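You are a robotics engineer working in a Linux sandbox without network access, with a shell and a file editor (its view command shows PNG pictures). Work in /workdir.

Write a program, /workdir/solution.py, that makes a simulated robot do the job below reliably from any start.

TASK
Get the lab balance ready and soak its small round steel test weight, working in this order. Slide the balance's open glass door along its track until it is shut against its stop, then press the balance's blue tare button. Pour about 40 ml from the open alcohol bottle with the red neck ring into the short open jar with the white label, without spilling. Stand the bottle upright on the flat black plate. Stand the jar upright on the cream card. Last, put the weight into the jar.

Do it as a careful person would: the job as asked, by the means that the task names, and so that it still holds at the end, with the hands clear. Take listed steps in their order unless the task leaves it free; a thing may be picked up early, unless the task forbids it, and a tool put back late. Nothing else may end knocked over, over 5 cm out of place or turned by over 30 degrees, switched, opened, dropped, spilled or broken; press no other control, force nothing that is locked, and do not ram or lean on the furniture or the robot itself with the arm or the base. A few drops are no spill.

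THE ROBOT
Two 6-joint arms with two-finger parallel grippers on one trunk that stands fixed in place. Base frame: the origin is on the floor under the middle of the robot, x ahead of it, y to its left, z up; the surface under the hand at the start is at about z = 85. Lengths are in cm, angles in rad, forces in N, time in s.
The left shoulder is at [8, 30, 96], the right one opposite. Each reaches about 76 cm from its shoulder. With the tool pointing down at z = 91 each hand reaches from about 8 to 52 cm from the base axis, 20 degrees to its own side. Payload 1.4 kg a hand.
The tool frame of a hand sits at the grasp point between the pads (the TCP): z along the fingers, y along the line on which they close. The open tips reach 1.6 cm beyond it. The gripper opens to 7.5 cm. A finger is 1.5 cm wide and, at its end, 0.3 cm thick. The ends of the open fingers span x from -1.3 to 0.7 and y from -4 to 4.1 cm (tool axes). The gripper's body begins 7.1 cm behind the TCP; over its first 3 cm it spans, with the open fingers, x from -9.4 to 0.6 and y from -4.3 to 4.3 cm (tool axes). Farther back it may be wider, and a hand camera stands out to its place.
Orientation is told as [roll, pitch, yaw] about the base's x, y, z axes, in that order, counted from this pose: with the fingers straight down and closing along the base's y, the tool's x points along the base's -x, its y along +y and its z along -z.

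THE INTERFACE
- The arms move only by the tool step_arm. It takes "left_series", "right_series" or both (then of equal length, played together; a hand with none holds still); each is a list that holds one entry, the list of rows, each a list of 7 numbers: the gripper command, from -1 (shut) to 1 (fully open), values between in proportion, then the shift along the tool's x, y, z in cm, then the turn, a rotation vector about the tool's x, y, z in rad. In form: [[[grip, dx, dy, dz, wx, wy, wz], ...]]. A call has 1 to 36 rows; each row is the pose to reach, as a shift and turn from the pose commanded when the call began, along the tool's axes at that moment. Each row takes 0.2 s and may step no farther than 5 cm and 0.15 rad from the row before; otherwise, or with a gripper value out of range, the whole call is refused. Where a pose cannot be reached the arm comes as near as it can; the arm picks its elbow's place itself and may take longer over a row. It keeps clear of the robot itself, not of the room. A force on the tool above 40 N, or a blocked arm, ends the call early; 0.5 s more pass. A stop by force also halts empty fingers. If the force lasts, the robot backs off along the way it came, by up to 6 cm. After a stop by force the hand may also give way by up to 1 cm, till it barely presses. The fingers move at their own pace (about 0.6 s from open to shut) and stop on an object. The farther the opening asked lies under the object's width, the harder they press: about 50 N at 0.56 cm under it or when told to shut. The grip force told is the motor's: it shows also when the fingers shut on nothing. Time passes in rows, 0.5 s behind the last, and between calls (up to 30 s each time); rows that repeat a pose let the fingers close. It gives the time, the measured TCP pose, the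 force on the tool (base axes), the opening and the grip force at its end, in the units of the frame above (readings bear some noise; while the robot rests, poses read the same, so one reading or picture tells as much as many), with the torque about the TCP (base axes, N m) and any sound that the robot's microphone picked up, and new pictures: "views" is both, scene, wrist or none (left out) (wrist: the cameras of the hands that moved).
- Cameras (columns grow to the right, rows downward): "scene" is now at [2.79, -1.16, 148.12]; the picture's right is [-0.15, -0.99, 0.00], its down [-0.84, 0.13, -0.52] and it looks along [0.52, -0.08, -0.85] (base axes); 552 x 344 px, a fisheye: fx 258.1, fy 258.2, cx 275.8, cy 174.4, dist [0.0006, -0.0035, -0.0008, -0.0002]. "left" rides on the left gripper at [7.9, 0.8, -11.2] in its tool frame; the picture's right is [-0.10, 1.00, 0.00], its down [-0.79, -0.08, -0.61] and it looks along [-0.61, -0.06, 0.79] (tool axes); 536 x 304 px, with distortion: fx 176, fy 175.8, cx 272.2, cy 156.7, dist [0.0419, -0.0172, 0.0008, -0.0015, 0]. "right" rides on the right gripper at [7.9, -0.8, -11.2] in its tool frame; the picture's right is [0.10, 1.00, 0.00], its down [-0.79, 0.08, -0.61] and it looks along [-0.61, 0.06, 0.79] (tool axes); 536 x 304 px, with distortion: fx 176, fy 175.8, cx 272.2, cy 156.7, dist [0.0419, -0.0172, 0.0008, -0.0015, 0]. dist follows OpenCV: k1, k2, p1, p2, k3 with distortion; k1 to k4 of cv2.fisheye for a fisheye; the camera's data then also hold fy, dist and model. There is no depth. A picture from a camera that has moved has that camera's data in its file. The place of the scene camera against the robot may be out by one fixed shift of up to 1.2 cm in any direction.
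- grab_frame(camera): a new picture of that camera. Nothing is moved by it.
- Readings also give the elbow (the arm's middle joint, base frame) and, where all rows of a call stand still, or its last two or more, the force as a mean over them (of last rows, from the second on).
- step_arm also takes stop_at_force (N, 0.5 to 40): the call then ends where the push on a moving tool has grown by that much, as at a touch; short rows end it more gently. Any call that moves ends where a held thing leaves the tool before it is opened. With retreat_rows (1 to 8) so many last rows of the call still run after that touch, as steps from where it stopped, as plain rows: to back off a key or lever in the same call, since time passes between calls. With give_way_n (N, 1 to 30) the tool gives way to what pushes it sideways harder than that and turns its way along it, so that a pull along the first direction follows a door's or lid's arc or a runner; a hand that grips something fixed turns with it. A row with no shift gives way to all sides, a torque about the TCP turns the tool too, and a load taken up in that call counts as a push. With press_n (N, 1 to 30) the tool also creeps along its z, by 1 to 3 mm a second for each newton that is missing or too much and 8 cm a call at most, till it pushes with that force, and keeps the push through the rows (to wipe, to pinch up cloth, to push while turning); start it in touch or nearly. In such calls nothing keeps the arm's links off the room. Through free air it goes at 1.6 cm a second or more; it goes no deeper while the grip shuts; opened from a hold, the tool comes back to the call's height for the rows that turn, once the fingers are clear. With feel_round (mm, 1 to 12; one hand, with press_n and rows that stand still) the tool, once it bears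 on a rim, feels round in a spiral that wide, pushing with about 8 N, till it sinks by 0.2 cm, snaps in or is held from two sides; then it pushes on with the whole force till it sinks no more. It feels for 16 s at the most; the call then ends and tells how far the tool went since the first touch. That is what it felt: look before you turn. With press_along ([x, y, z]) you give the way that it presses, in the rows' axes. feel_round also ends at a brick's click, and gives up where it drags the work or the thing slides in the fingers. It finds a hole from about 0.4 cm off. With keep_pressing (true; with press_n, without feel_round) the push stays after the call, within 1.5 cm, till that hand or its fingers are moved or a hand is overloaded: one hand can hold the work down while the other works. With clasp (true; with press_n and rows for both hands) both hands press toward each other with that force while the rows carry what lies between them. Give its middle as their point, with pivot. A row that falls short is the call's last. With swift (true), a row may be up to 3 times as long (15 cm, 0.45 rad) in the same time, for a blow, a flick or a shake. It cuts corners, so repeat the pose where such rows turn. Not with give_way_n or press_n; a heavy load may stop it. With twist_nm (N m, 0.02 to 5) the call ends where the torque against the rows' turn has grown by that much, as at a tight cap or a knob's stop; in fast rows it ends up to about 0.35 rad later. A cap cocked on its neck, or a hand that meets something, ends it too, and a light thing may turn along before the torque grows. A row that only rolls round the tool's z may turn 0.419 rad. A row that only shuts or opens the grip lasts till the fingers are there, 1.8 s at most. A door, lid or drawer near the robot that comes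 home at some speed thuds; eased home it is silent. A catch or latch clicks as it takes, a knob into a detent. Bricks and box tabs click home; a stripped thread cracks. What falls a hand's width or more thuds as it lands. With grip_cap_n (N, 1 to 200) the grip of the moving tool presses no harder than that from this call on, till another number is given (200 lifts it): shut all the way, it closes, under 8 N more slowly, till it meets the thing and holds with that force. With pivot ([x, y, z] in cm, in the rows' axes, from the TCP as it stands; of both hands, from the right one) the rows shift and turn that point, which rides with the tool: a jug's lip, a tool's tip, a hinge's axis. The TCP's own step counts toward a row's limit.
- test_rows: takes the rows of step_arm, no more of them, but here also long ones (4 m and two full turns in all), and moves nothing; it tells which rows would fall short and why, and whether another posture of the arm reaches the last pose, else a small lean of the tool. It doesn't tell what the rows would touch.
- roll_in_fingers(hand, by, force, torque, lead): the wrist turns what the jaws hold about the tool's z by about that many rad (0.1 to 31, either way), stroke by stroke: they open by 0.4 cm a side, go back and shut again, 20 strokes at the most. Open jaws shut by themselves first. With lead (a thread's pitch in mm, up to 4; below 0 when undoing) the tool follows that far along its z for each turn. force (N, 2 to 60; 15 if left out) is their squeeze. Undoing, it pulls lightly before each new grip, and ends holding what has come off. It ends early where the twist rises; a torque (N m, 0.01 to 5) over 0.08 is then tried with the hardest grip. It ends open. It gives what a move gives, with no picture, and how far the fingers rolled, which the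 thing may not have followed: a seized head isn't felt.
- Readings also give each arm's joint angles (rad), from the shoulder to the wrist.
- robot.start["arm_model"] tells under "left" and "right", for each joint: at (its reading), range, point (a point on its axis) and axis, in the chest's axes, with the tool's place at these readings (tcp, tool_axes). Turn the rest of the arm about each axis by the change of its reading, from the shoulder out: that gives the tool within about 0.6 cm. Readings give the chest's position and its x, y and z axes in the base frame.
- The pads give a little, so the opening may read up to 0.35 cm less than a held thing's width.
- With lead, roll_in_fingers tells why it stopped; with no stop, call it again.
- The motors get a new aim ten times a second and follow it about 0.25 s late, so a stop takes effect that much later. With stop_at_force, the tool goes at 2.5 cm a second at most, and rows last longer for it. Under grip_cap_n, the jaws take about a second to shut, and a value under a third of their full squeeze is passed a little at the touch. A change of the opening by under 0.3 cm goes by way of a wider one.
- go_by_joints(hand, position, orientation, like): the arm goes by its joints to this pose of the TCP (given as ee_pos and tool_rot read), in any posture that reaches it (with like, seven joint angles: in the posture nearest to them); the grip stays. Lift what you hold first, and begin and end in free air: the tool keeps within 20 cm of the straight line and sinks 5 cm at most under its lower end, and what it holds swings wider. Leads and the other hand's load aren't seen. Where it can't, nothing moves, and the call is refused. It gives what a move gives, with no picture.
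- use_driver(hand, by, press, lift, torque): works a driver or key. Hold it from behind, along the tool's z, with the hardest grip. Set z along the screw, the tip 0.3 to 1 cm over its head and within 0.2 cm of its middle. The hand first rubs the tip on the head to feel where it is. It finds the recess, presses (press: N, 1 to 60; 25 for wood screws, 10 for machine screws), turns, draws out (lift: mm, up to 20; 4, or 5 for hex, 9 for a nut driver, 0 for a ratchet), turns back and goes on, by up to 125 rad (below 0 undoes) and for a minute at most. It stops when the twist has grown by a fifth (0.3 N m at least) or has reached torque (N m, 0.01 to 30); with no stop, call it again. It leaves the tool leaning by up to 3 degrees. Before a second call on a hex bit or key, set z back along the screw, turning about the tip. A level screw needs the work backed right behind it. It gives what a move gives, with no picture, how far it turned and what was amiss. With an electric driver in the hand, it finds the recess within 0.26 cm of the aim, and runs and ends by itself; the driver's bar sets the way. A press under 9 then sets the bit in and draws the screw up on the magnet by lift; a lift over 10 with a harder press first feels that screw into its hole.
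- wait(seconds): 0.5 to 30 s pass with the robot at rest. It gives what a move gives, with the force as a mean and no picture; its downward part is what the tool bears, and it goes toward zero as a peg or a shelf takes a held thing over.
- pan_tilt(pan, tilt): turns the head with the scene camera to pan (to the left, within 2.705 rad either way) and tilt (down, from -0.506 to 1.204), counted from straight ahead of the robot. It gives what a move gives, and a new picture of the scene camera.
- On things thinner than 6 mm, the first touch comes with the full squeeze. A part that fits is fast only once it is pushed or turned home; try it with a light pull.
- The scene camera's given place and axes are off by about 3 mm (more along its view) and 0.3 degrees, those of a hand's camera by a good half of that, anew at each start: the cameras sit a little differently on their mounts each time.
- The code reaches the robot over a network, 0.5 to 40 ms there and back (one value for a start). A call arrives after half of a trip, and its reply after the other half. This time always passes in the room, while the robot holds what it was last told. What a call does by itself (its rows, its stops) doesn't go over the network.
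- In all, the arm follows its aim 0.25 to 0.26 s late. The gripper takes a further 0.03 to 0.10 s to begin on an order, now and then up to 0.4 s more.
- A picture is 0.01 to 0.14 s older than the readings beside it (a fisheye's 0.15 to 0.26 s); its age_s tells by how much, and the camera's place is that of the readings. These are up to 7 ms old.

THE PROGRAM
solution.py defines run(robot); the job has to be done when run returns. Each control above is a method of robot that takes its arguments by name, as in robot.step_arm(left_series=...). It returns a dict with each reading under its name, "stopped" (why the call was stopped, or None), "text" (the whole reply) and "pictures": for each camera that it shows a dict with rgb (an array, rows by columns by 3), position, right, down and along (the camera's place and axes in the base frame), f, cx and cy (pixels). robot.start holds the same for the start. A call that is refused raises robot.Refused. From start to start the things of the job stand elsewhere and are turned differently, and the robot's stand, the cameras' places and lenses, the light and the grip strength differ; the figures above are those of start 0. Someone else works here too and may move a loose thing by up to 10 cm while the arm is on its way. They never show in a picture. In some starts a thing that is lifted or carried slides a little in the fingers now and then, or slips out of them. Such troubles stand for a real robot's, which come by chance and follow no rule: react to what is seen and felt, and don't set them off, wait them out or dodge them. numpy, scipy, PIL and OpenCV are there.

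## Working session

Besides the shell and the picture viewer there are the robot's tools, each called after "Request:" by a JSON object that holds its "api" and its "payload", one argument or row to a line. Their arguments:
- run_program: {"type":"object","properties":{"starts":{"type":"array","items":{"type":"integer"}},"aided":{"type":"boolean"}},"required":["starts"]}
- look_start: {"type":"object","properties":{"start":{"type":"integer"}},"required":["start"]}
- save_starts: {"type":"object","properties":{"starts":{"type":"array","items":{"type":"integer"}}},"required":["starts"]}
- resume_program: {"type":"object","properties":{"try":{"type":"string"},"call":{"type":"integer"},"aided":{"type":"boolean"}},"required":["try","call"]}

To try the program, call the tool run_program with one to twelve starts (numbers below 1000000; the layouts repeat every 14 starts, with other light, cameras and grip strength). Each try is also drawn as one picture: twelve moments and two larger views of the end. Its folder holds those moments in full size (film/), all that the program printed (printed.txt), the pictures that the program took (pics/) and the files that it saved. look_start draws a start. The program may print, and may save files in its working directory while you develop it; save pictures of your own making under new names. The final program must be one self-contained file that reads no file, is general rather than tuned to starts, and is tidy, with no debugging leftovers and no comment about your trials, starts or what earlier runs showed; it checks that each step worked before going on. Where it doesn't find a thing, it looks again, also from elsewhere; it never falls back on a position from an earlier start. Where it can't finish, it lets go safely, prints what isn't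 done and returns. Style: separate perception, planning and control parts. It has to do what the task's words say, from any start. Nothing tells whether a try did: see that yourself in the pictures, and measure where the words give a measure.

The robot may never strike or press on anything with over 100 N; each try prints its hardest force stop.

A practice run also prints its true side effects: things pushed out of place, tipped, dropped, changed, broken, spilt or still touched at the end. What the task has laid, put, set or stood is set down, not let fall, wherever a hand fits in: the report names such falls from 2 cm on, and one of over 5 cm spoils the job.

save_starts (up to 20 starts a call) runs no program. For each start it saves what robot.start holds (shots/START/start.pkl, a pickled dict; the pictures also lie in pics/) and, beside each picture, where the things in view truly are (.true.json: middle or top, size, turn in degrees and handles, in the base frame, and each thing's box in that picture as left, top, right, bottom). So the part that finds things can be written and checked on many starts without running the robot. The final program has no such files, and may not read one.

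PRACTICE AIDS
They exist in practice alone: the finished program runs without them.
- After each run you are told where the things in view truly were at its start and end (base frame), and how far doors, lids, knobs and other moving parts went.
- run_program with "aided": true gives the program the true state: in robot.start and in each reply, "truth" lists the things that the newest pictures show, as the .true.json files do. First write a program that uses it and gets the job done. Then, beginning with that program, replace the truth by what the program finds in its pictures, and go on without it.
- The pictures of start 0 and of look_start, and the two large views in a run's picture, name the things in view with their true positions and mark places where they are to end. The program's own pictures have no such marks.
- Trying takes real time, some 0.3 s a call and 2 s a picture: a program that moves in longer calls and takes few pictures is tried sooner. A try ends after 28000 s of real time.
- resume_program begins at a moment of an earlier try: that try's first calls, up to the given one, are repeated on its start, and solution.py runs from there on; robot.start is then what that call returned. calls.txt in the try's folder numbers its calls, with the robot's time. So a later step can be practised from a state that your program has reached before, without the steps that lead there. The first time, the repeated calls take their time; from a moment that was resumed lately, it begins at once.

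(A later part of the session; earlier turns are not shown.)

```bash
cd /workdir; ls; wc -l src/*; cat src/0_base.py
```

```text
dev
pics
runs
shots
solution.py
src
start0
tab.py
  176 src/0_base.py
   51 src/1a_camera.py
  120 src/1b_bodies.py
  168 src/1c_edges.py
   75 src/1d_belief.py
  143 src/1e_colours.py
  283 src/1f_scene.py
  159 src/2a_model.py
  245 src/2b_plan.py
  119 src/3_control.py
 1539 total
"""Shut the balance's door, tare it, pour alcohol into the jar, stand both away and soak the weight.

The file has four parts: perception, planning, control, and the job that ties them together.
Lengths are in cm, angles in rad, forces in N and volumes in ml; places are in the base frame.
"""
from collections import namedtuple
from itertools import product

import cv2
import numpy as np
from scipy import ndimage
from scipy.optimize import brentq, least_squares
from scipy.spatial import ConvexHull
from scipy.spatial.transform import Rotation

DEG = np.pi / 180
UP = np.array([0.0, 0.0, 1.0])
BENCH = 85.0
SIDES = ("left", "right")


class Failed(Exception):
    """A step could not be done."""


# ======================================================================================
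# Shapes of the things
# ======================================================================================

class Round:
    """A turned shape, given by (radius, height) pairs from its foot to its top."""

    def __init__(self, *profile):
        self.profile = np.array(profile, float)
        self.radius = self.profile[:, 0].max()
        self.height = self.profile[-1, 1]

    def radius_at(self, height):
        return np.interp(height, self.profile[:, 1], self.profile[:, 0])


SHAPES = {
    "bottle": Round((2.68, 0), (3.1, 0.34), (3.1, 9.55), (2.66, 10.1), (1.67, 10.9), (1.67, 12.8)),
    "jar": Round((2.5, 0), (2.8, 0.4), (2.8, 6.55), (2.5, 7.2), (2.35, 7.7), (2.35, 8.8)),
    "beaker": Round((3.5, 0), (3.5, 9.0), (3.8, 9.5)),
    "weight": Round((1.2, 0), (1.2, 2.43), (0.9, 2.59), (0.4, 2.6), (0.4, 3.1), (0.74, 3.23), (0.74, 3.47), (0.5, 3.6)),
}
FLATS = {"plate": (9.2, 6.2, 0.3), "card": (10.5, 7.4, 0.03)}
LOADS = {"bottle": 1.5, "jar": 1.2, "weight": 1.0}
LIP_RADIUS = 1.5
WEIGHT_HEAD = 3.3


class Balance:
    """The balance at a place. Its own axes point to its front, out of its door, and up."""

    BUTTON = np.array([9.37, 6.02, 6.2])
    PANEL_NORMAL = np.array([0.38, 0.0, 0.925])
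    KNOB_SHUT = np.array([3.0, 11.9, 19.7])
    TRACK = 10.8

    def __init__(self, x, y, yaw, gap=TRACK):
        self.origin = np.array([x, y, BENCH])
        self.yaw = yaw
        self.axes = rot(UP * yaw)
        self.gap = gap

    def place(self, local):
        return self.origin + np.asarray(local) @ self.axes.T

    def local(self, points):
        return (points - self.origin) @ self.axes

    def knob(self, gap=None):
        return self.place(self.KNOB_SHUT - [self.gap if gap is None else gap, 0, 0])


# ======================================================================================
# Poses and paths
# ======================================================================================

Pose = namedtuple("Pose", "p R")
FINGERS_DOWN = np.diag([-1.0, 1.0, -1.0])


def norm(v):
    return np.linalg.norm(v, axis=-1)


def unit(v):
    return v / norm(v)[..., None]


def level(v):
    """The horizontal part of a vector."""
    return v * np.array([1.0, 1.0, 0.0])


def compass(heading):
    return np.array([np.cos(heading), np.sin(heading), 0.0])


def bearing(v):
    return np.arctan2(v[1], v[0])


def wrap(angle):
    return (angle + np.pi) % (2 * np.pi) - np.pi


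def rot(vector):
    return Rotation.from_rotvec(vector).as_matrix()


def rotvec(matrix):
    return Rotation.from_matrix(matrix).as_rotvec()


def swing(a, b):
    """The least rotation that takes the direction a to the direction b."""
    axis = np.cross(a, b)
    return rot(axis / max(norm(axis), 1e-9) * np.arctan2(norm(axis), a @ b))


def aim(heading, lean, roll=0.0):
    """Tool axes with the fingers raised from straight down by lean, toward heading, and rolled."""
    return rot(UP * heading) @ rot([0, -lean, 0]) @ FINGERS_DOWN @ rot(UP * roll)


def carried(pose, local):
    """Points that are given in a pose's own axes, in the base frame."""
    return pose.p + local @ pose.R.T


def within(pose, points):
    """Points of the base frame in a pose's own axes."""
    return (points - pose.p) @ pose.R


def joined(outer, inner):
    return Pose(carried(outer, inner.p), outer.R @ inner.R)


def relative(outer, pose):
    return Pose(within(outer, pose.p), outer.R.T @ pose.R)


def shifted(pose, by):
    return Pose(pose.p + by, pose.R)


def through(*poses, spacing=1.5, turn=0.08):
    """A path (a Pose of arrays) along straight lines through these poses."""
    points, axes = [poses[0].p[None]], [poses[0].R[None]]
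    for a, b in zip(poses, poses[1:]):
        w = rotvec(b.R @ a.R.T)
        count = int(max(1, np.ceil(norm(b.p - a.p) / spacing), np.ceil(norm(w) / turn)))
        s = np.arange(1, count + 1)[:, None] / count
        points.append(a.p + s * (b.p - a.p))
        axes.append(rot(s * w) @ a.R)
    return Pose(np.concatenate(points), np.concatenate(axes))


def at(path, index):
    return Pose(path.p[index], path.R[index])


def circle(radius, height, count=24):
    a = np.arange(count) * 2 * np.pi / count
    return np.stack([radius * np.cos(a), radius * np.sin(a), np.full(count, height)], -1)


def lattice(xs, ys, zs):
    return np.array(list(product(xs, ys, zs)), float)
```

```bash
cd /workdir; cat src/1a_camera.py src/1b_bodies.py src/1c_edges.py
```

```text
# ======================================================================================
# Perception
# ======================================================================================

class View:
    """A picture with the lens and the pose of the camera that took it."""

    def __init__(self, picture):
        self.rgb = np.ascontiguousarray(picture["rgb"])
        self.size = np.array(self.rgb.shape[1::-1])
        axes = np.array([picture["right"], picture["down"], picture["along"]], float).T
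        self.pose = Pose(np.array(picture["position"], float), rot(rotvec(axes)))
        self.focal = np.array([picture["f"], picture.get("fy", picture["f"])])
        self.centre = np.array([picture["cx"], picture["cy"]])
        self.lens = np.array(picture["dist"], float)
        self.fisheye = picture["model"] == "fisheye"

    def pixels(self, seen):
        """Where points that are given in the camera's own axes show in the picture."""
        x, y, z, k = seen[..., 0], seen[..., 1], seen[..., 2], self.lens
        if self.fisheye:
            r = np.hypot(x, y) + 1e-9
            angle = np.arctan2(r, z)
            gain = angle * np.polyval([k[3], k[2], k[1], k[0], 1], angle ** 2) / r
            return np.stack([x * gain, y * gain], -1) * self.focal + self.centre
        x, y = x / np.maximum(z, 0.01), y / np.maximum(z, 0.01)
        r2 = np.minimum(x * x + y * y, 3.6)
        gain = np.polyval([k[4], k[1], k[0], 1], r2) + 2 * np.clip(k[2] * y + k[3] * x, -0.02, 0.02)
        return np.stack([x * gain + k[3] * r2, y * gain + k[2] * r2], -1) * self.focal + self.centre

    def project(self, points):
        return self.pixels((points - self.pose.p) @ self.pose.R)

    def sights(self, pixels):
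        """The directions, in the camera's own axes, in which these pixels look."""
        flat = ((np.asarray(pixels, float) - self.centre) / self.focal).reshape(-1, 1, 2)
        if self.fisheye:
            flat = cv2.fisheye.undistortPoints(flat, np.eye(3), self.lens)
        else:
            flat = cv2.undistortPointsIter(flat, np.eye(3), self.lens, None, None, (3, 20, 1e-6))
        return unit(np.c_[flat.reshape(-1, 2), np.ones(len(flat))]).reshape(np.shape(pixels)[:-1] + (3,))

    def hit(self, pixels, height):
        """Where these pixels look at a level plane."""
        rays = self.sights(pixels) @ self.pose.R.T
        return self.pose.p + rays * ((height - self.pose.p[2]) / rays[..., 2])[..., None]

    def shows(self, pixels, margin=2):
        return ((pixels >= margin) & (pixels <= self.size - 1 - margin)).all(-1)


class Convex:
    """The convex hull of some points."""

    def __init__(self, points):
        points = np.array(points, float)
        hull = ConvexHull(points)
        self.corners, self.planes = points[hull.vertices], hull.equations
        faces, corners = np.nonzero(hull.neighbors > np.arange(len(hull.neighbors))[:, None])
        self.faces = np.stack([faces, hull.neighbors[faces, corners]], -1)
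        self.edges = points[np.stack([hull.simplices[faces, (corners + k) % 3] for k in (1, 2)], -1)]

    def outline(self, eye):
        facing = self.planes @ np.r_[eye, 1] > 0
        return self.edges[facing[self.faces].sum(1) == 1]

    def holds(self, points, grow=0.0):
        return (points @ self.planes[:, :3].T + self.planes[:, 3]).max(-1) < grow

    def covers(self, eye, points, grow=0.0, reach=1.0):
        """Whether the sights from the eye to these points, reach times as long, pass through it."""
        slopes = (points - eye) @ self.planes[:, :3].T + 1e-12
        crossings = (grow - self.planes @ np.r_[eye, 1]) / slopes
        return np.where(slopes < 0, crossings, 0).max(1) < np.where(slopes > 0, crossings, reach).min(1)


class Body:
    """How a thing looks: convex parts, rings (radius, height, half thickness), and its error in cm."""

    def __init__(self, parts, rings=(), error=0.04):
        self.parts, self.rings, self.error = [Convex(part) for part in parts], rings, error
        corners = np.vstack(parts)
        self.middle = (corners.min(0) + corners.max(0)) / 2
        self.size = norm(corners - self.middle).max()

    def outline(self, eye, count):
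        """Evenly spread points on the edges that the eye sees, and the edges' directions."""
        groups = [part.outline(eye) for part in self.parts]
        for radius, height, thickness in self.rings:
            line = circle(radius, height, 32)
            aside = unit(np.cross(np.cross(UP, line), line - eye))
            for offset in {-thickness, thickness}:
                groups.append(np.stack([line + offset * aside, np.roll(line + offset * aside, 1, 0)], 1))
        edges, owner = np.vstack(groups), np.repeat(np.arange(len(groups)), [len(group) for group in groups])
        ends = np.r_[0, np.cumsum(norm(unit(edges[:, 1] - eye) - unit(edges[:, 0] - eye)))]
        index = np.interp((np.arange(count) + 0.5) / count * ends[-1], ends, np.arange(len(ends)))
        whole = index.astype(int)
        spans = edges[whole, 1] - edges[whole, 0]
        points, shown = edges[whole, 0] + (index - whole)[:, None] * spans, np.ones(count, bool)
        for k, part in enumerate(self.parts):
            others = (owner[whole] != k) & (owner[whole] < len(self.parts))
            shown &= ~(others & part.covers(eye, points, reach=9.0))
        return points[shown], unit(spans[shown])

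    def covers(self, eye, points, grow=0.0):
        return np.any([part.covers(eye, points, grow) for part in self.parts], 0)


BALL = unit(np.array([way for way in product((-1, 0, 1), repeat=3) if any(way)], float))


def box(low, high):
    return lattice(*zip(low, high))


def turned(*profile):
    return np.vstack([circle(radius, height, 32) for radius, height in profile])


def rounded(*corners):
    """Points of a block with rounded edges, from the middles of the corners on its +y side."""
    return np.vstack([0.64 * BALL + (x, side * y, z) for (x, y, z), side in product(corners, (-1, 1))])


def flat_body(name):
    length, width, thickness = FLATS[name]
    return Body([box((-length / 2, -width / 2, 0), (length / 2, width / 2, thickness))])


def on_panel(points):
    """Points given from the tare button (down the panel, toward the door's side, out of the panel)."""
    normal = Balance.PANEL_NORMAL
    return Balance.BUTTON + points @ np.array([(normal[2], 0, -normal[0]), (0, 1, 0), normal])


def hand_body(opening):
    fingers = [finger_balls(opening, (side,))[:, :3] for side in (-1, 1)]
    return Body(fingers + [box((-9.9, -4.6, -22), (0.9, 4.6, -6.0))])


def forearm_body(links):
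    return Body([np.vstack([ball + (LINK_RADIUS + 1) * BALL for ball in links[:-1]])])


def fingertips_body(opening):
    corners = [(0.65, 0.02, 1.52), (0.65, 0.24, 1.52), (-0.6, 0.02, 1.52), (-0.6, 0.12, 1.52),
               (0.65, 0.07, -1.5), (0.65, 0.8, -1.5), (-3.07, 0.07, -1.5), (-3.07, 0.17, -1.5)]
    return Body([(np.array(corners) + (0, opening / 2, 0)) * (1, side, 1) for side in (-1, 1)])


BODIES = {
    "bottle": Body([turned(*SHAPES["bottle"].profile[:5]), turned(*SHAPES["bottle"].profile[4:])],
                   [(1.815, 11.0, 0.145)]),
    "jar": Body([turned(*SHAPES["jar"].profile[:4])], [(2.45, 7.35, 0.145), (2.81, 1.34, 0), (2.81, 6.35, 0)]),
    "beaker": Body([turned(*SHAPES["beaker"].profile)], [(3.7, 9.5, 0)], error=0.2),
    "weight": Body([turned(*SHAPES["weight"].profile[part]) for part in (slice(3), slice(3, 5), slice(4, None))]),
    "plate": flat_body("plate"),
    "card": flat_body("card"),
    "balance": Body([rounded((-16, 9.65, 1.4), (6, 9.65, 1.4), (6, 10, 7.3), (-15.8, 10, 7.3)),
                     rounded((5, 9.4, 1.4), (16.2, 9.4, 1.4), (14.75, 9.5, 3.1), (5, 9.5, 7.2)),
                     rounded((-15.85, 9.9, 8), (-11.65, 9.9, 8), (-11.65, 9.9, 30.4), (-15.85, 9.9, 30.4)),
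                     box((5.6, 9.75, 8), (6.5, 10.6, 31)), box((5.6, -10.6, 8), (6.5, -9.75, 31))], error=0.15),
    "button": Body([on_panel(box((-0.67, -1.06, -0.3), (0.67, 1.06, -0.05))),
                    on_panel(box((-1.76, -13.1, -0.26), (1.84, -3.0, -0.24)))]),
    "knob": Body([turned((0.55, -1.43), (0.67, 0.35), (0.52, 0.5))[:, (0, 2, 1)] + Balance.KNOB_SHUT]),
}
# The least share of its outline that must lie on edges for a thing to count as seen.
LEAST_QUALITY = {"balance": 0.45, "button": 0.62, "knob": 0.5, "card": 0.62, "plate": 0.6, "bottle": 0.43,
                 "jar": 0.42, "beaker": 0.42, "weight": 0.56, "fingers": 0.7}


def sample(image, pixels):
    """The image's values at these places, interpolated."""
    flat = np.float32(pixels).reshape(-1, 2)
    padded = np.resize(flat, (-(-len(flat) // 1024), 1024, 2))
    values = cv2.remap(image, padded, None, cv2.INTER_LINEAR, borderMode=cv2.BORDER_REPLICATE)
    return values.reshape((-1,) + image.shape[2:])[:len(flat)].reshape(pixels.shape[:-1] + image.shape[2:])


class Edges:
    """The edges in a picture."""

    DIRECTIONS = 12
    FAINT = 0.02

    def __init__(self, view):
        self.view = view
        smooth = cv2.GaussianBlur(np.float32(view.rgb), (0, 0), 0.7)
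        self.tones = np.sqrt(smooth / smooth.mean())
        self.slopes = [cv2.Scharr(self.tones, cv2.CV_32F, *order) / 32 for order in ((1, 0), (0, 1))]
        self.maps = {}

    def _strength(self, across, along):
        """From 0 to 1: how clear an edge is, from the slopes of the tones across and along it."""
        clear = np.maximum(across - 1.2 * along, 0)
        return clear / (clear + self.FAINT)

    def _map(self, direction):
        """For each pixel, how near it is to an edge that faces this way, less the chance of that."""
        if direction not in self.maps:
            angle = direction * np.pi / self.DIRECTIONS
            c, s = float(np.cos(angle)), float(np.sin(angle))
            across, along = (norm(a * self.slopes[0] + b * self.slopes[1]) for a, b in ((c, s), (-s, c)))
            beside = [cv2.warpAffine(across, np.array([[1, 0, k * c], [0, 1, k * s]]), across.shape[::-1])
                      for k in (-1, 1)]
            crests = self._strength(across, along) * (across >= np.maximum(*beside))
            near = cv2.GaussianBlur(cv2.dilate(crests, np.ones((2, 2), np.uint8)), (0, 0), 0.8)
            self.maps[direction] = near - 0.7 * cv2.blur(near, (11, 11))
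        return self.maps[direction]

    def nearness(self, pixels, normals):
        """How well each of several placings (the first axis of pixels) of an outline lies on edges."""
        directions = np.round(np.arctan2(normals[:, 1], normals[:, 0]) / np.pi * self.DIRECTIONS) % self.DIRECTIONS
        return sum(sample(self._map(k), pixels[:, directions == k] + 0.5).sum(1)
                   for k in np.unique(directions)) / len(normals)

    def beside(self, pixels, normals, reach):
        """For each pixel, how far along its normal the likeliest edge lies, and how clear it is."""
        steps = np.arange(-reach - 0.5, reach + 0.6, 0.5)
        tangents = normals[:, ::-1] * (1, -1)
        line = pixels[:, None] + steps[:, None] * normals[:, None]
        strip = line[:, :, None] + np.array([-1, 0, 1])[:, None] * tangents[:, None, None]
        slopes = np.stack([sample(slope, strip).mean(2) for slope in self.slopes], -1)
        across, along = (norm(np.einsum("nscd,nd->nsc", slopes, axis)) for axis in (normals, tangents))
        before, here, after = across[:, :-2], across[:, 1:-1], across[:, 2:]
        strength = self._strength(across, along)[:, 1:-1] * ((here >= before) & (here > after))
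        offsets = steps[1:-1] + 0.25 * (after - before) / np.maximum(2 * here - before - after, 1e-6)
        best = (strength * np.exp(-(steps[1:-1] / reach) ** 2)).argmax(1)[:, None]
        strength, offsets = (np.take_along_axis(x, best, 1)[:, 0] for x in (strength, offsets))
        return np.where(strength > 0, offsets, 0), strength

    def segments(self):
        """The ends of the straight pieces of edge."""
        grey = np.uint8(np.clip(self.tones.mean(2) ** 2 * 100, 0, 255))
        found = cv2.createLineSegmentDetector(cv2.LSD_REFINE_STD, 1.0, 0.6, 1.0).detect(grey)[0]
        ends = np.zeros((0, 2, 2)) if found is None else found.reshape(-1, 2, 2)
        return ends[(norm(ends[:, 0] - ends[:, 1]) > 12) & self.view.shows(ends.mean(1), 4)]


Match = namedtuple("Match", "pose quality shown information pull")


class OutlineFit:
    """Fits a body's outline to a picture's edges. A move is a turn about the body's middle and a shift."""

    def __init__(self, edges, camera, body, pose, hidden):
        self.edges, self.camera, self.body, self.pose, self.hidden = edges, camera, body, pose, hidden
        self.view, self.middle = edges.view, carried(pose, body.middle)
        self.scale = self.view.focal[0] / norm(self.middle - camera.p)

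    def _pixels(self, points):
        return self.view.pixels(within(self.camera, points))

    def _moved(self, move):
        turn = rot(move[:3])
        return Pose(self.middle + move[3:] + turn @ (self.pose.p - self.middle), turn @ self.pose.R)

    def _outline(self, pose, spacing):
        """The visible points of the outline, their pixels and normals, and the share that is visible."""
        count = int(np.clip(self.scale * self.body.size * (5 + 4 * len(self.body.rings)) / spacing, 40, 600 / spacing))
        points, tangents = self.body.outline(within(pose, self.camera.p), count)
        points, tangents = carried(pose, points), tangents @ pose.R.T
        pixels = self._pixels(points)
        shown = self.view.shows(pixels, 4) & ~self.hidden(points)
        along = unit(self._pixels(points + 0.01 * tangents) - pixels + 1e-9)
        return points[shown], pixels[shown], along[shown, ::-1] * (1, -1), shown.mean()

    def _search(self, covariance):
        """The likeliest of the shifts that the covariance allows."""
        points, _, normals, _ = self._outline(self.pose, 5)
        if len(points) < 10:
            return np.zeros(6)
        frame = swing(UP, unit(self.middle - self.camera.p))
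        spread = frame.T @ covariance[3:, 3:] @ frame
        steps = np.array([1, 1, min(norm(self.middle - self.camera.p) / self.body.size, 5)]) * 1.5 / self.scale
        counts = np.minimum(3 * np.sqrt(np.diag(spread)) / steps, 60).astype(int)
        shifts = np.stack(np.meshgrid(*[np.arange(-n, n + 1) * s for n, s in zip(counts, steps)]), -1).reshape(-1, 3)
        odds = (shifts @ np.linalg.inv(spread + np.diag(steps ** 2) / 9) * shifts).sum(1)
        shifts, odds = shifts[odds < 10] @ frame.T, odds[odds < 10]
        scores = np.concatenate([self.edges.nearness(self._pixels(points + part[:, None]), normals)
                                 for part in np.array_split(shifts, len(shifts) // 3000 + 1)])
        return np.r_[0, 0, 0, shifts[(scores - 0.006 * odds).argmax()]]

    def match(self, covariance):
        """Where the body shows, near its expected pose, and what that tells about the move."""
        move, prior = self._search(covariance), np.linalg.inv(covariance)
        for reach in (3, 3, 2.5, 2, 2, 1.5):
            points, pixels, normals, shown = self._outline(self._moved(move), 2.5)
            if len(points) < 10:
                return Match(self.pose, 0.0, 0.0, None, None)
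            offsets, strength = self.edges.beside(pixels, normals, reach)
            gains = np.stack([((self._pixels(points + 0.01 * axis) - pixels) * normals).sum(1) / 0.01
                              for axis in np.eye(3)], -1)
            gains = np.c_[np.cross(points - self.middle - move[3:], gains), gains]
            noise = 0.6 + 0.5 * self.body.error * self.scale
            weights = strength / (1 + (offsets / reach * 2.5) ** 2) ** 2 / noise ** 2 * min(1, 40 / len(points))
            information = gains.T @ (gains * weights[:, None])
            pull = gains.T @ (weights * offsets) + information @ move
            move = np.linalg.solve(prior + information, pull)
        quality = np.mean(np.minimum(strength * 3, 1) * np.exp(-(offsets / 1.2) ** 2))
        return Match(self._moved(move), quality, shown, information, pull)


def fit_directions(ends, directions, covariance, view, camera):
    """What straight pieces of edge tell about the camera's turn, given directions that lines have.

    The unknowns are the camera's turn and, for each level direction, its turn about the vertical.
    """
    rays, lengths = view.sights(ends) @ camera.R.T, norm(ends[:, 0] - ends[:, 1])
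    planes, middles = unit(np.cross(rays[:, 0], rays[:, 1])), unit(rays.sum(1))
    owners = np.r_[-1, np.repeat(np.arange(len(directions)), 2)]
    lines = np.array([UP] + [compass(heading + k * np.pi / 2) for heading in directions for k in (0, 1)])
    slant = np.sqrt(np.maximum(1 - (lines @ middles.T) ** 2, 0.05))
    misses = lines @ planes.T / slant
    gains = np.cross(planes[None], lines[:, None]) / slant[..., None]
    gains = np.concatenate([gains, -gains[..., 2:] * (owners[:, None, None] == np.arange(len(directions)))], -1)
    noise = np.hypot(0.25 * DEG, 0.35 / lengths)
    sizes, axes = np.linalg.eigh(covariance)
    grid = lattice(*[np.linspace(-3.5, 3.5, 17)] * 3)
    moves = grid[norm(grid) < 3.6] * np.sqrt(sizes[-3:]) @ axes[:, -3:].T
    wide, prior, index = np.sqrt(sizes[-1]) * 0.22, np.linalg.inv(covariance), np.arange(len(ends))

    def support(moves, extra):
        nearest = np.abs(misses + np.einsum("dsk,mk->mds", gains, moves)).min(1)
        return (np.exp(-0.5 * nearest ** 2 / (noise ** 2 + extra ** 2)) @ np.minimum(lengths, 80)
                * np.exp(-0.015 * (moves @ prior * moves).sum(1)))

    results = []
    for move in moves[np.argsort(-support(moves, wide))[:24]]:
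        for extra in wide * np.array([1.2, 0.8, 0.4, 0.2, 0, 0]):
            line = np.abs(misses + gains @ move).argmin(0)
            gain, miss, spread = gains[line, index], misses[line, index], noise ** 2 + extra ** 2
            weights = 0.5 / spread / (1 + (miss + gain @ move) ** 2 / spread / 2) ** 3
            information, pull = gain.T @ (gain * weights[:, None]), -gain.T @ (weights * miss)
            move = np.linalg.solve(prior + information, pull)
        results.append((support(move[None], 0)[0], information, pull))
    return max(results, key=lambda result: result[0])[1:]
```

```bash
cd /workdir; cat src/1d_belief.py src/1e_colours.py
```

```text
class Belief:
    """A Kalman filter over named groups of unknowns."""

    def __init__(self):
        self.index, self.mean, self.covariance = {}, np.zeros(0), np.zeros((0, 0))

    def __getitem__(self, name):
        return self.mean[self.index[name]]

    def __contains__(self, name):
        return name in self.index

    def spread(self, name):
        return np.sqrt(np.diag(self.covariance)[self.index[name]])

    def copy(self):
        return dict(self.index), self.mean.copy(), self.covariance.copy()

    def restore(self, copy):
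        self.index, self.mean, self.covariance = copy

    def reset(self, name, mean, spread):
        """Start a group anew."""
        if name not in self.index:
            self.index[name] = slice(len(self.mean), len(self.mean) + len(spread))
            self.mean, self.covariance = np.pad(self.mean, (0, len(spread))), np.pad(self.covariance, (0, len(spread)))
        self.loosen(name, spread, keep=0.0)
        self.mean[self.index[name]] = mean

    def loosen(self, name, spread, keep=1.0):
        """Let a group have changed by chance; keep is the share of its value that stays."""
        part = self.index[name]
        keep = np.broadcast_to(keep, len(spread))
        self.mean[part] *= keep
        self.covariance[part] *= keep[:, None]
        self.covariance[:, part] *= keep
        self.covariance[part, part] += np.diag(np.square(spread))

    def gains(self, effects):
        """A matrix from all unknowns to some quantity, from (name, rows of effects) pairs."""
        matrix = np.zeros((len(effects[0][1][0]), len(self.mean)))
        for name, rows in effects:
            matrix[:, self.index[name]] += np.transpose(rows)
        return matrix

    def motions(self, effects, point):
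        """The gains of a frame's turn and of the shift of this point on it."""
        gains = self.gains(effects)
        gains[3:] += np.cross(gains[:3].T, point).T
        return gains

    def about(self, gains):
        return gains @ self.covariance @ gains.T

    def learn(self, gains, information, pull, doubt):
        """Take in a measurement of gains @ change, with a further error of covariance doubt."""
        covariance = self.about(gains) + doubt
        blend = self.covariance @ gains.T @ np.linalg.inv(np.eye(len(pull)) + information @ covariance)
        self.mean = self.mean + blend @ pull
        self.covariance = self.covariance - blend @ information @ gains @ self.covariance
        self.covariance = (self.covariance + self.covariance.T) / 2


# A pose, and for each unknown that it depends on, the motions (turn, shift of the origin) that it causes.
Frame = namedtuple("Frame", "pose effects")


def turns(point, axes):
    return np.c_[axes, np.cross(point, axes)]


def slides(axes):
    return np.c_[np.zeros_like(axes), axes]


def ramp(x, low, high):
    return np.clip((x - low) / (high - low), 0, 1)


def bench_grid(middle, radius, step):
    offsets = np.arange(-radius, radius + step / 2, step)
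    grid = np.stack(np.meshgrid(offsets, offsets, [0.0], indexing="ij"), -1).reshape(-1, 3)
    return level(middle) + UP * BENCH + grid[norm(grid) <= radius]


def colour_classes(view, camera):
    """How much each pixel looks like each material, judged against the bench's blue mat."""
    logs = np.log(np.float32(view.rgb) + 6)
    pixels = view.pixels(within(camera, bench_grid(np.array([52.0, 0, 0]), 45, 1.0)))
    seen = sample(logs, pixels[view.shows(pixels)] if view.shows(pixels).sum() > 50 else pixels)
    seen = seen[seen.mean(1) >= np.percentile(seen.mean(1), 30)]
    blueness = seen[:, 2] - seen[:, 0]
    mat = np.median(seen[blueness >= np.percentile(blueness, 65)], 0)
    for _ in range(3):
        mat = np.average(seen, 0, np.exp(-(norm(seen - mat) / 0.15) ** 2) + 1e-9)
    red, green, blue = np.moveaxis(np.float32(logs - mat), 2, 0)
    light, warmth, tint = (red + green + blue) / 3, red - blue, green - (red + blue) / 2
    plain = ramp(abs(tint + 0.02), 0.14, 0.08)
    grey = ramp(warmth, 0.08, 0.22) * plain
    return {"mat": ramp(abs(warmth), 0.2, 0.08) * plain * ramp(light, -0.6, -0.35) * ramp(light, 0.35, 0.2),
            "cream": ramp(warmth, 0.38, 0.47) * ramp(light, 0.1, 0.35) * plain,
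            "dark": ramp(light, -0.6, -0.95),
            "grey": grey,
            "white": grey * ramp(light, -0.25, 0.05) * ramp(warmth, 0.55, 0.45),
            "steel": grey * ramp(light, 0.35, 0.15),
            "red": cv2.dilate(ramp(tint, -0.08, -0.2) * ramp(warmth, 0.3, 0.5), np.ones((2, 2), np.uint8)),
            "glint": ramp(norm(logs - cv2.medianBlur(logs, 5)), 0.04, 0.25)}


def round_about(radius, heights):
    """Points before and beside a round thing whose x axis faces the camera."""
    front = circle(radius, 0, 12)
    return np.vstack([front[front[:, 0] > 0.1], lattice([0], (-radius, radius), heights)])


def flat_template(name, material, least):
    x, y = np.array(FLATS[name][:2]) / 2
    inside = lattice(np.linspace(0.8 - x, x - 0.8, 5), np.linspace(0.8 - y, y - 0.8, 4), [0])
    outside = np.vstack([lattice(np.linspace(-x, x, 5), (-y - 1, y + 1), [0]),
                         lattice((-x - 1, x + 1), np.linspace(-y, y, 4), [0])])
    return Template(1.5, 180, least, [(material, 0.7, inside), (material, -0.6, outside), ("clear", 0.3, outside)])


# A search pattern: its step in cm, the turns to try in degrees (0: it faces the camera), the least
# score of a find, and (material, weight, points) for what the picture should show.
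Template = namedtuple("Template", "step span least marks")
TEMPLATES = {
    "balance": Template(2.0, 360, 0.75, [
        ("white", 0.3, lattice(np.linspace(-14, 14, 8), (-8, 0, 8), [3])),
        ("white", 0.25, lattice([-14], (-8, 0, 8), (12, 20, 28))),
        ("white", 0.15, np.vstack([lattice([6], (-10.2, 10.2), (14, 18, 22, 26, 30))])),
        ("white", -0.2, np.vstack([circle(2.5, 10.1, 6) + (-2.6, 0, 0), lattice([-14], (-6, 6), [36])])),
        ("mat", 0.3, np.vstack([lattice(np.linspace(-14, 16, 7), [13], [0]), lattice([19.5], (-6, 0, 6, 11), [0])]))]),
    "card": flat_template("card", "cream", 0.65),
    "plate": flat_template("plate", "dark", 0.8),
    "bottle": Template(0.8, 0, 0.75, [
        ("red", 0.6, circle(1.85, 11, 12)), ("red", -0.3, lattice([0], [0], (7, 11))),
        ("grey", 0.35, lattice([0], (-2, 0, 2), (0.5, 2.5, 4.5, 6.5))), ("clear", 0.2, round_about(4.2, (0, 2, 4)))]),
    "jar": Template(0.8, 0, 0.85, [
        ("white", 0.35, circle(2.45, 7.35, 12)), ("grey", 0.4, lattice([0.8], (-2, 0, 2), (0, 1.5, 3))),
        ("clear", 0.4, round_about(3.9, (0, 2, 4, 6))), ("red", -0.3, circle(1.85, 11, 12))]),
    "beaker": Template(0.8, 0, 0.6, [
        ("glint", 0.5, circle(3.7, 9.5, 16)), ("glint", 0.4, circle(3.2, 0.2, 12)),
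        ("mat", 0.2, lattice([0], (-2, 0, 2), (5, 9.5))), ("clear", 0.2, round_about(4.8, (0, 3, 6)))]),
    "weight": Template(0.5, 0, 0.8, [
        ("steel", 0.6, lattice([0], (-0.6, 0, 0.6), (0.3, 1.2, 2.1))),
        ("clear", 0.5, np.vstack([round_about(2.5, (0, 2, 4)), [(-2, 0, 4.5)]])),
        ("steel", -0.4, np.vstack([round_about(2.5, (0, 2, 4)), [(-2, 0, 4.5)]]))]),
}


def template_scores(view, camera, classes, template, places):
    """How well a template fits at each place (x, y, yaw)."""
    feet = np.c_[places[:, :2], np.full(len(places), BENCH)]
    yaws = places[:, 2] if template.span else np.arctan2(*(camera.p - feet).T[1::-1])
    frames = np.float32(camera.R.T @ rot(yaws[:, None] * UP))
    origins, scores = np.float32(within(camera, feet)), 0
    for material, weight, points in template.marks:
        pixels = view.pixels(origins[:, None] + np.float32(points) @ np.swapaxes(frames, 1, 2))
        scores = scores + weight * (sample(classes[material], pixels) * view.shows(pixels)).mean(1)
    return scores


def likely_places(view, camera, classes, template, feet, count=6):
    """The few places (x, y, yaw) near these feet where a template fits best, with their scores."""
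    feet = feet[view.shows(view.pixels(within(camera, feet)), 0)]
    if not len(feet):
        return []
    places = np.vstack([np.c_[feet[:, :2], np.full(len(feet), yaw * DEG)] for yaw in range(0, template.span or 1, 12)])
    scores = np.concatenate([template_scores(view, camera, classes, template, part)
                             for part in np.array_split(places, len(places) // 20000 + 1)])
    nearby = lattice(*[np.linspace(-1, 1, 7)] * 2, np.linspace(-1, 1, 7) if template.span else [0])
    found = []
    for _ in range(count):
        best = places[scores.argmax()]
        close = best + nearby * (template.step, template.step, 9 * DEG)
        fine = template_scores(view, camera, classes, template, close)
        found.append((close[fine.argmax()], fine.max()))
        scores[norm(places[:, :2] - best[:2]) < 3 * template.step + 1] = -1
    return found


def main_direction(edges, camera):
    """The level direction, within a quarter turn, that most straight edges have."""
    ends = edges.segments()
    rays = edges.view.sights(ends) @ camera.R.T
    planes = unit(np.cross(rays[:, 0], rays[:, 1]))
    headings, tried = np.arctan2(planes[:, 1], planes[:, 0]), np.arange(0, 90, 0.25) * DEG
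    weights = norm(ends[:, 0] - ends[:, 1]) * (abs(planes[:, 2]) > 0.15)
    return tried[(np.exp(-(wrap(4 * (headings - tried[:, None])) / (6 * DEG)) ** 2) @ weights).argmax()]


def mat_corners(view, camera, classes):
    """Points round the largest stretch of mat that a picture shows."""
    cells = np.moveaxis(np.indices(Clutter.CELLS[:2] + (1,)), 0, -1)[:, :, 0] + Clutter.LOW
    pixels = view.pixels(within(camera, cells))
    mat = ndimage.binary_opening((sample(classes["mat"], pixels) > 0.5) & view.shows(pixels), iterations=2)
    labels = ndimage.label(mat)[0]
    points = cells[labels == np.bincount(labels[mat], minlength=1).argmax()]
    return np.vstack([points - 5 * UP, points + 5 * UP])


class Clutter:
    """The room taken by whatever else stands on the mat: all that one picture cannot show to be free."""

    LOW, CELLS = np.array([10.0, -100.0, BENCH]), (100, 200, 36)

    def __init__(self, view, camera, classes, bench):
        cells = np.moveaxis(np.indices(self.CELLS), 0, -1) + self.LOW
        pixels = view.pixels(within(camera, cells))
        taken = (sample(classes["mat"], pixels) < 0.2) & view.shows(pixels)
        taken[..., 0] &= (sample(classes["clear"], pixels[:, :, 0]) < 0.2) & bench.holds(cells[:, :, 0], -2)
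        self.distances = ndimage.distance_transform_edt(~np.minimum.accumulate(taken, 2))

    def distance(self, points):
        return ndimage.map_coordinates(self.distances, np.moveaxis(points - self.LOW, -1, 0), order=1, cval=50.0)
```

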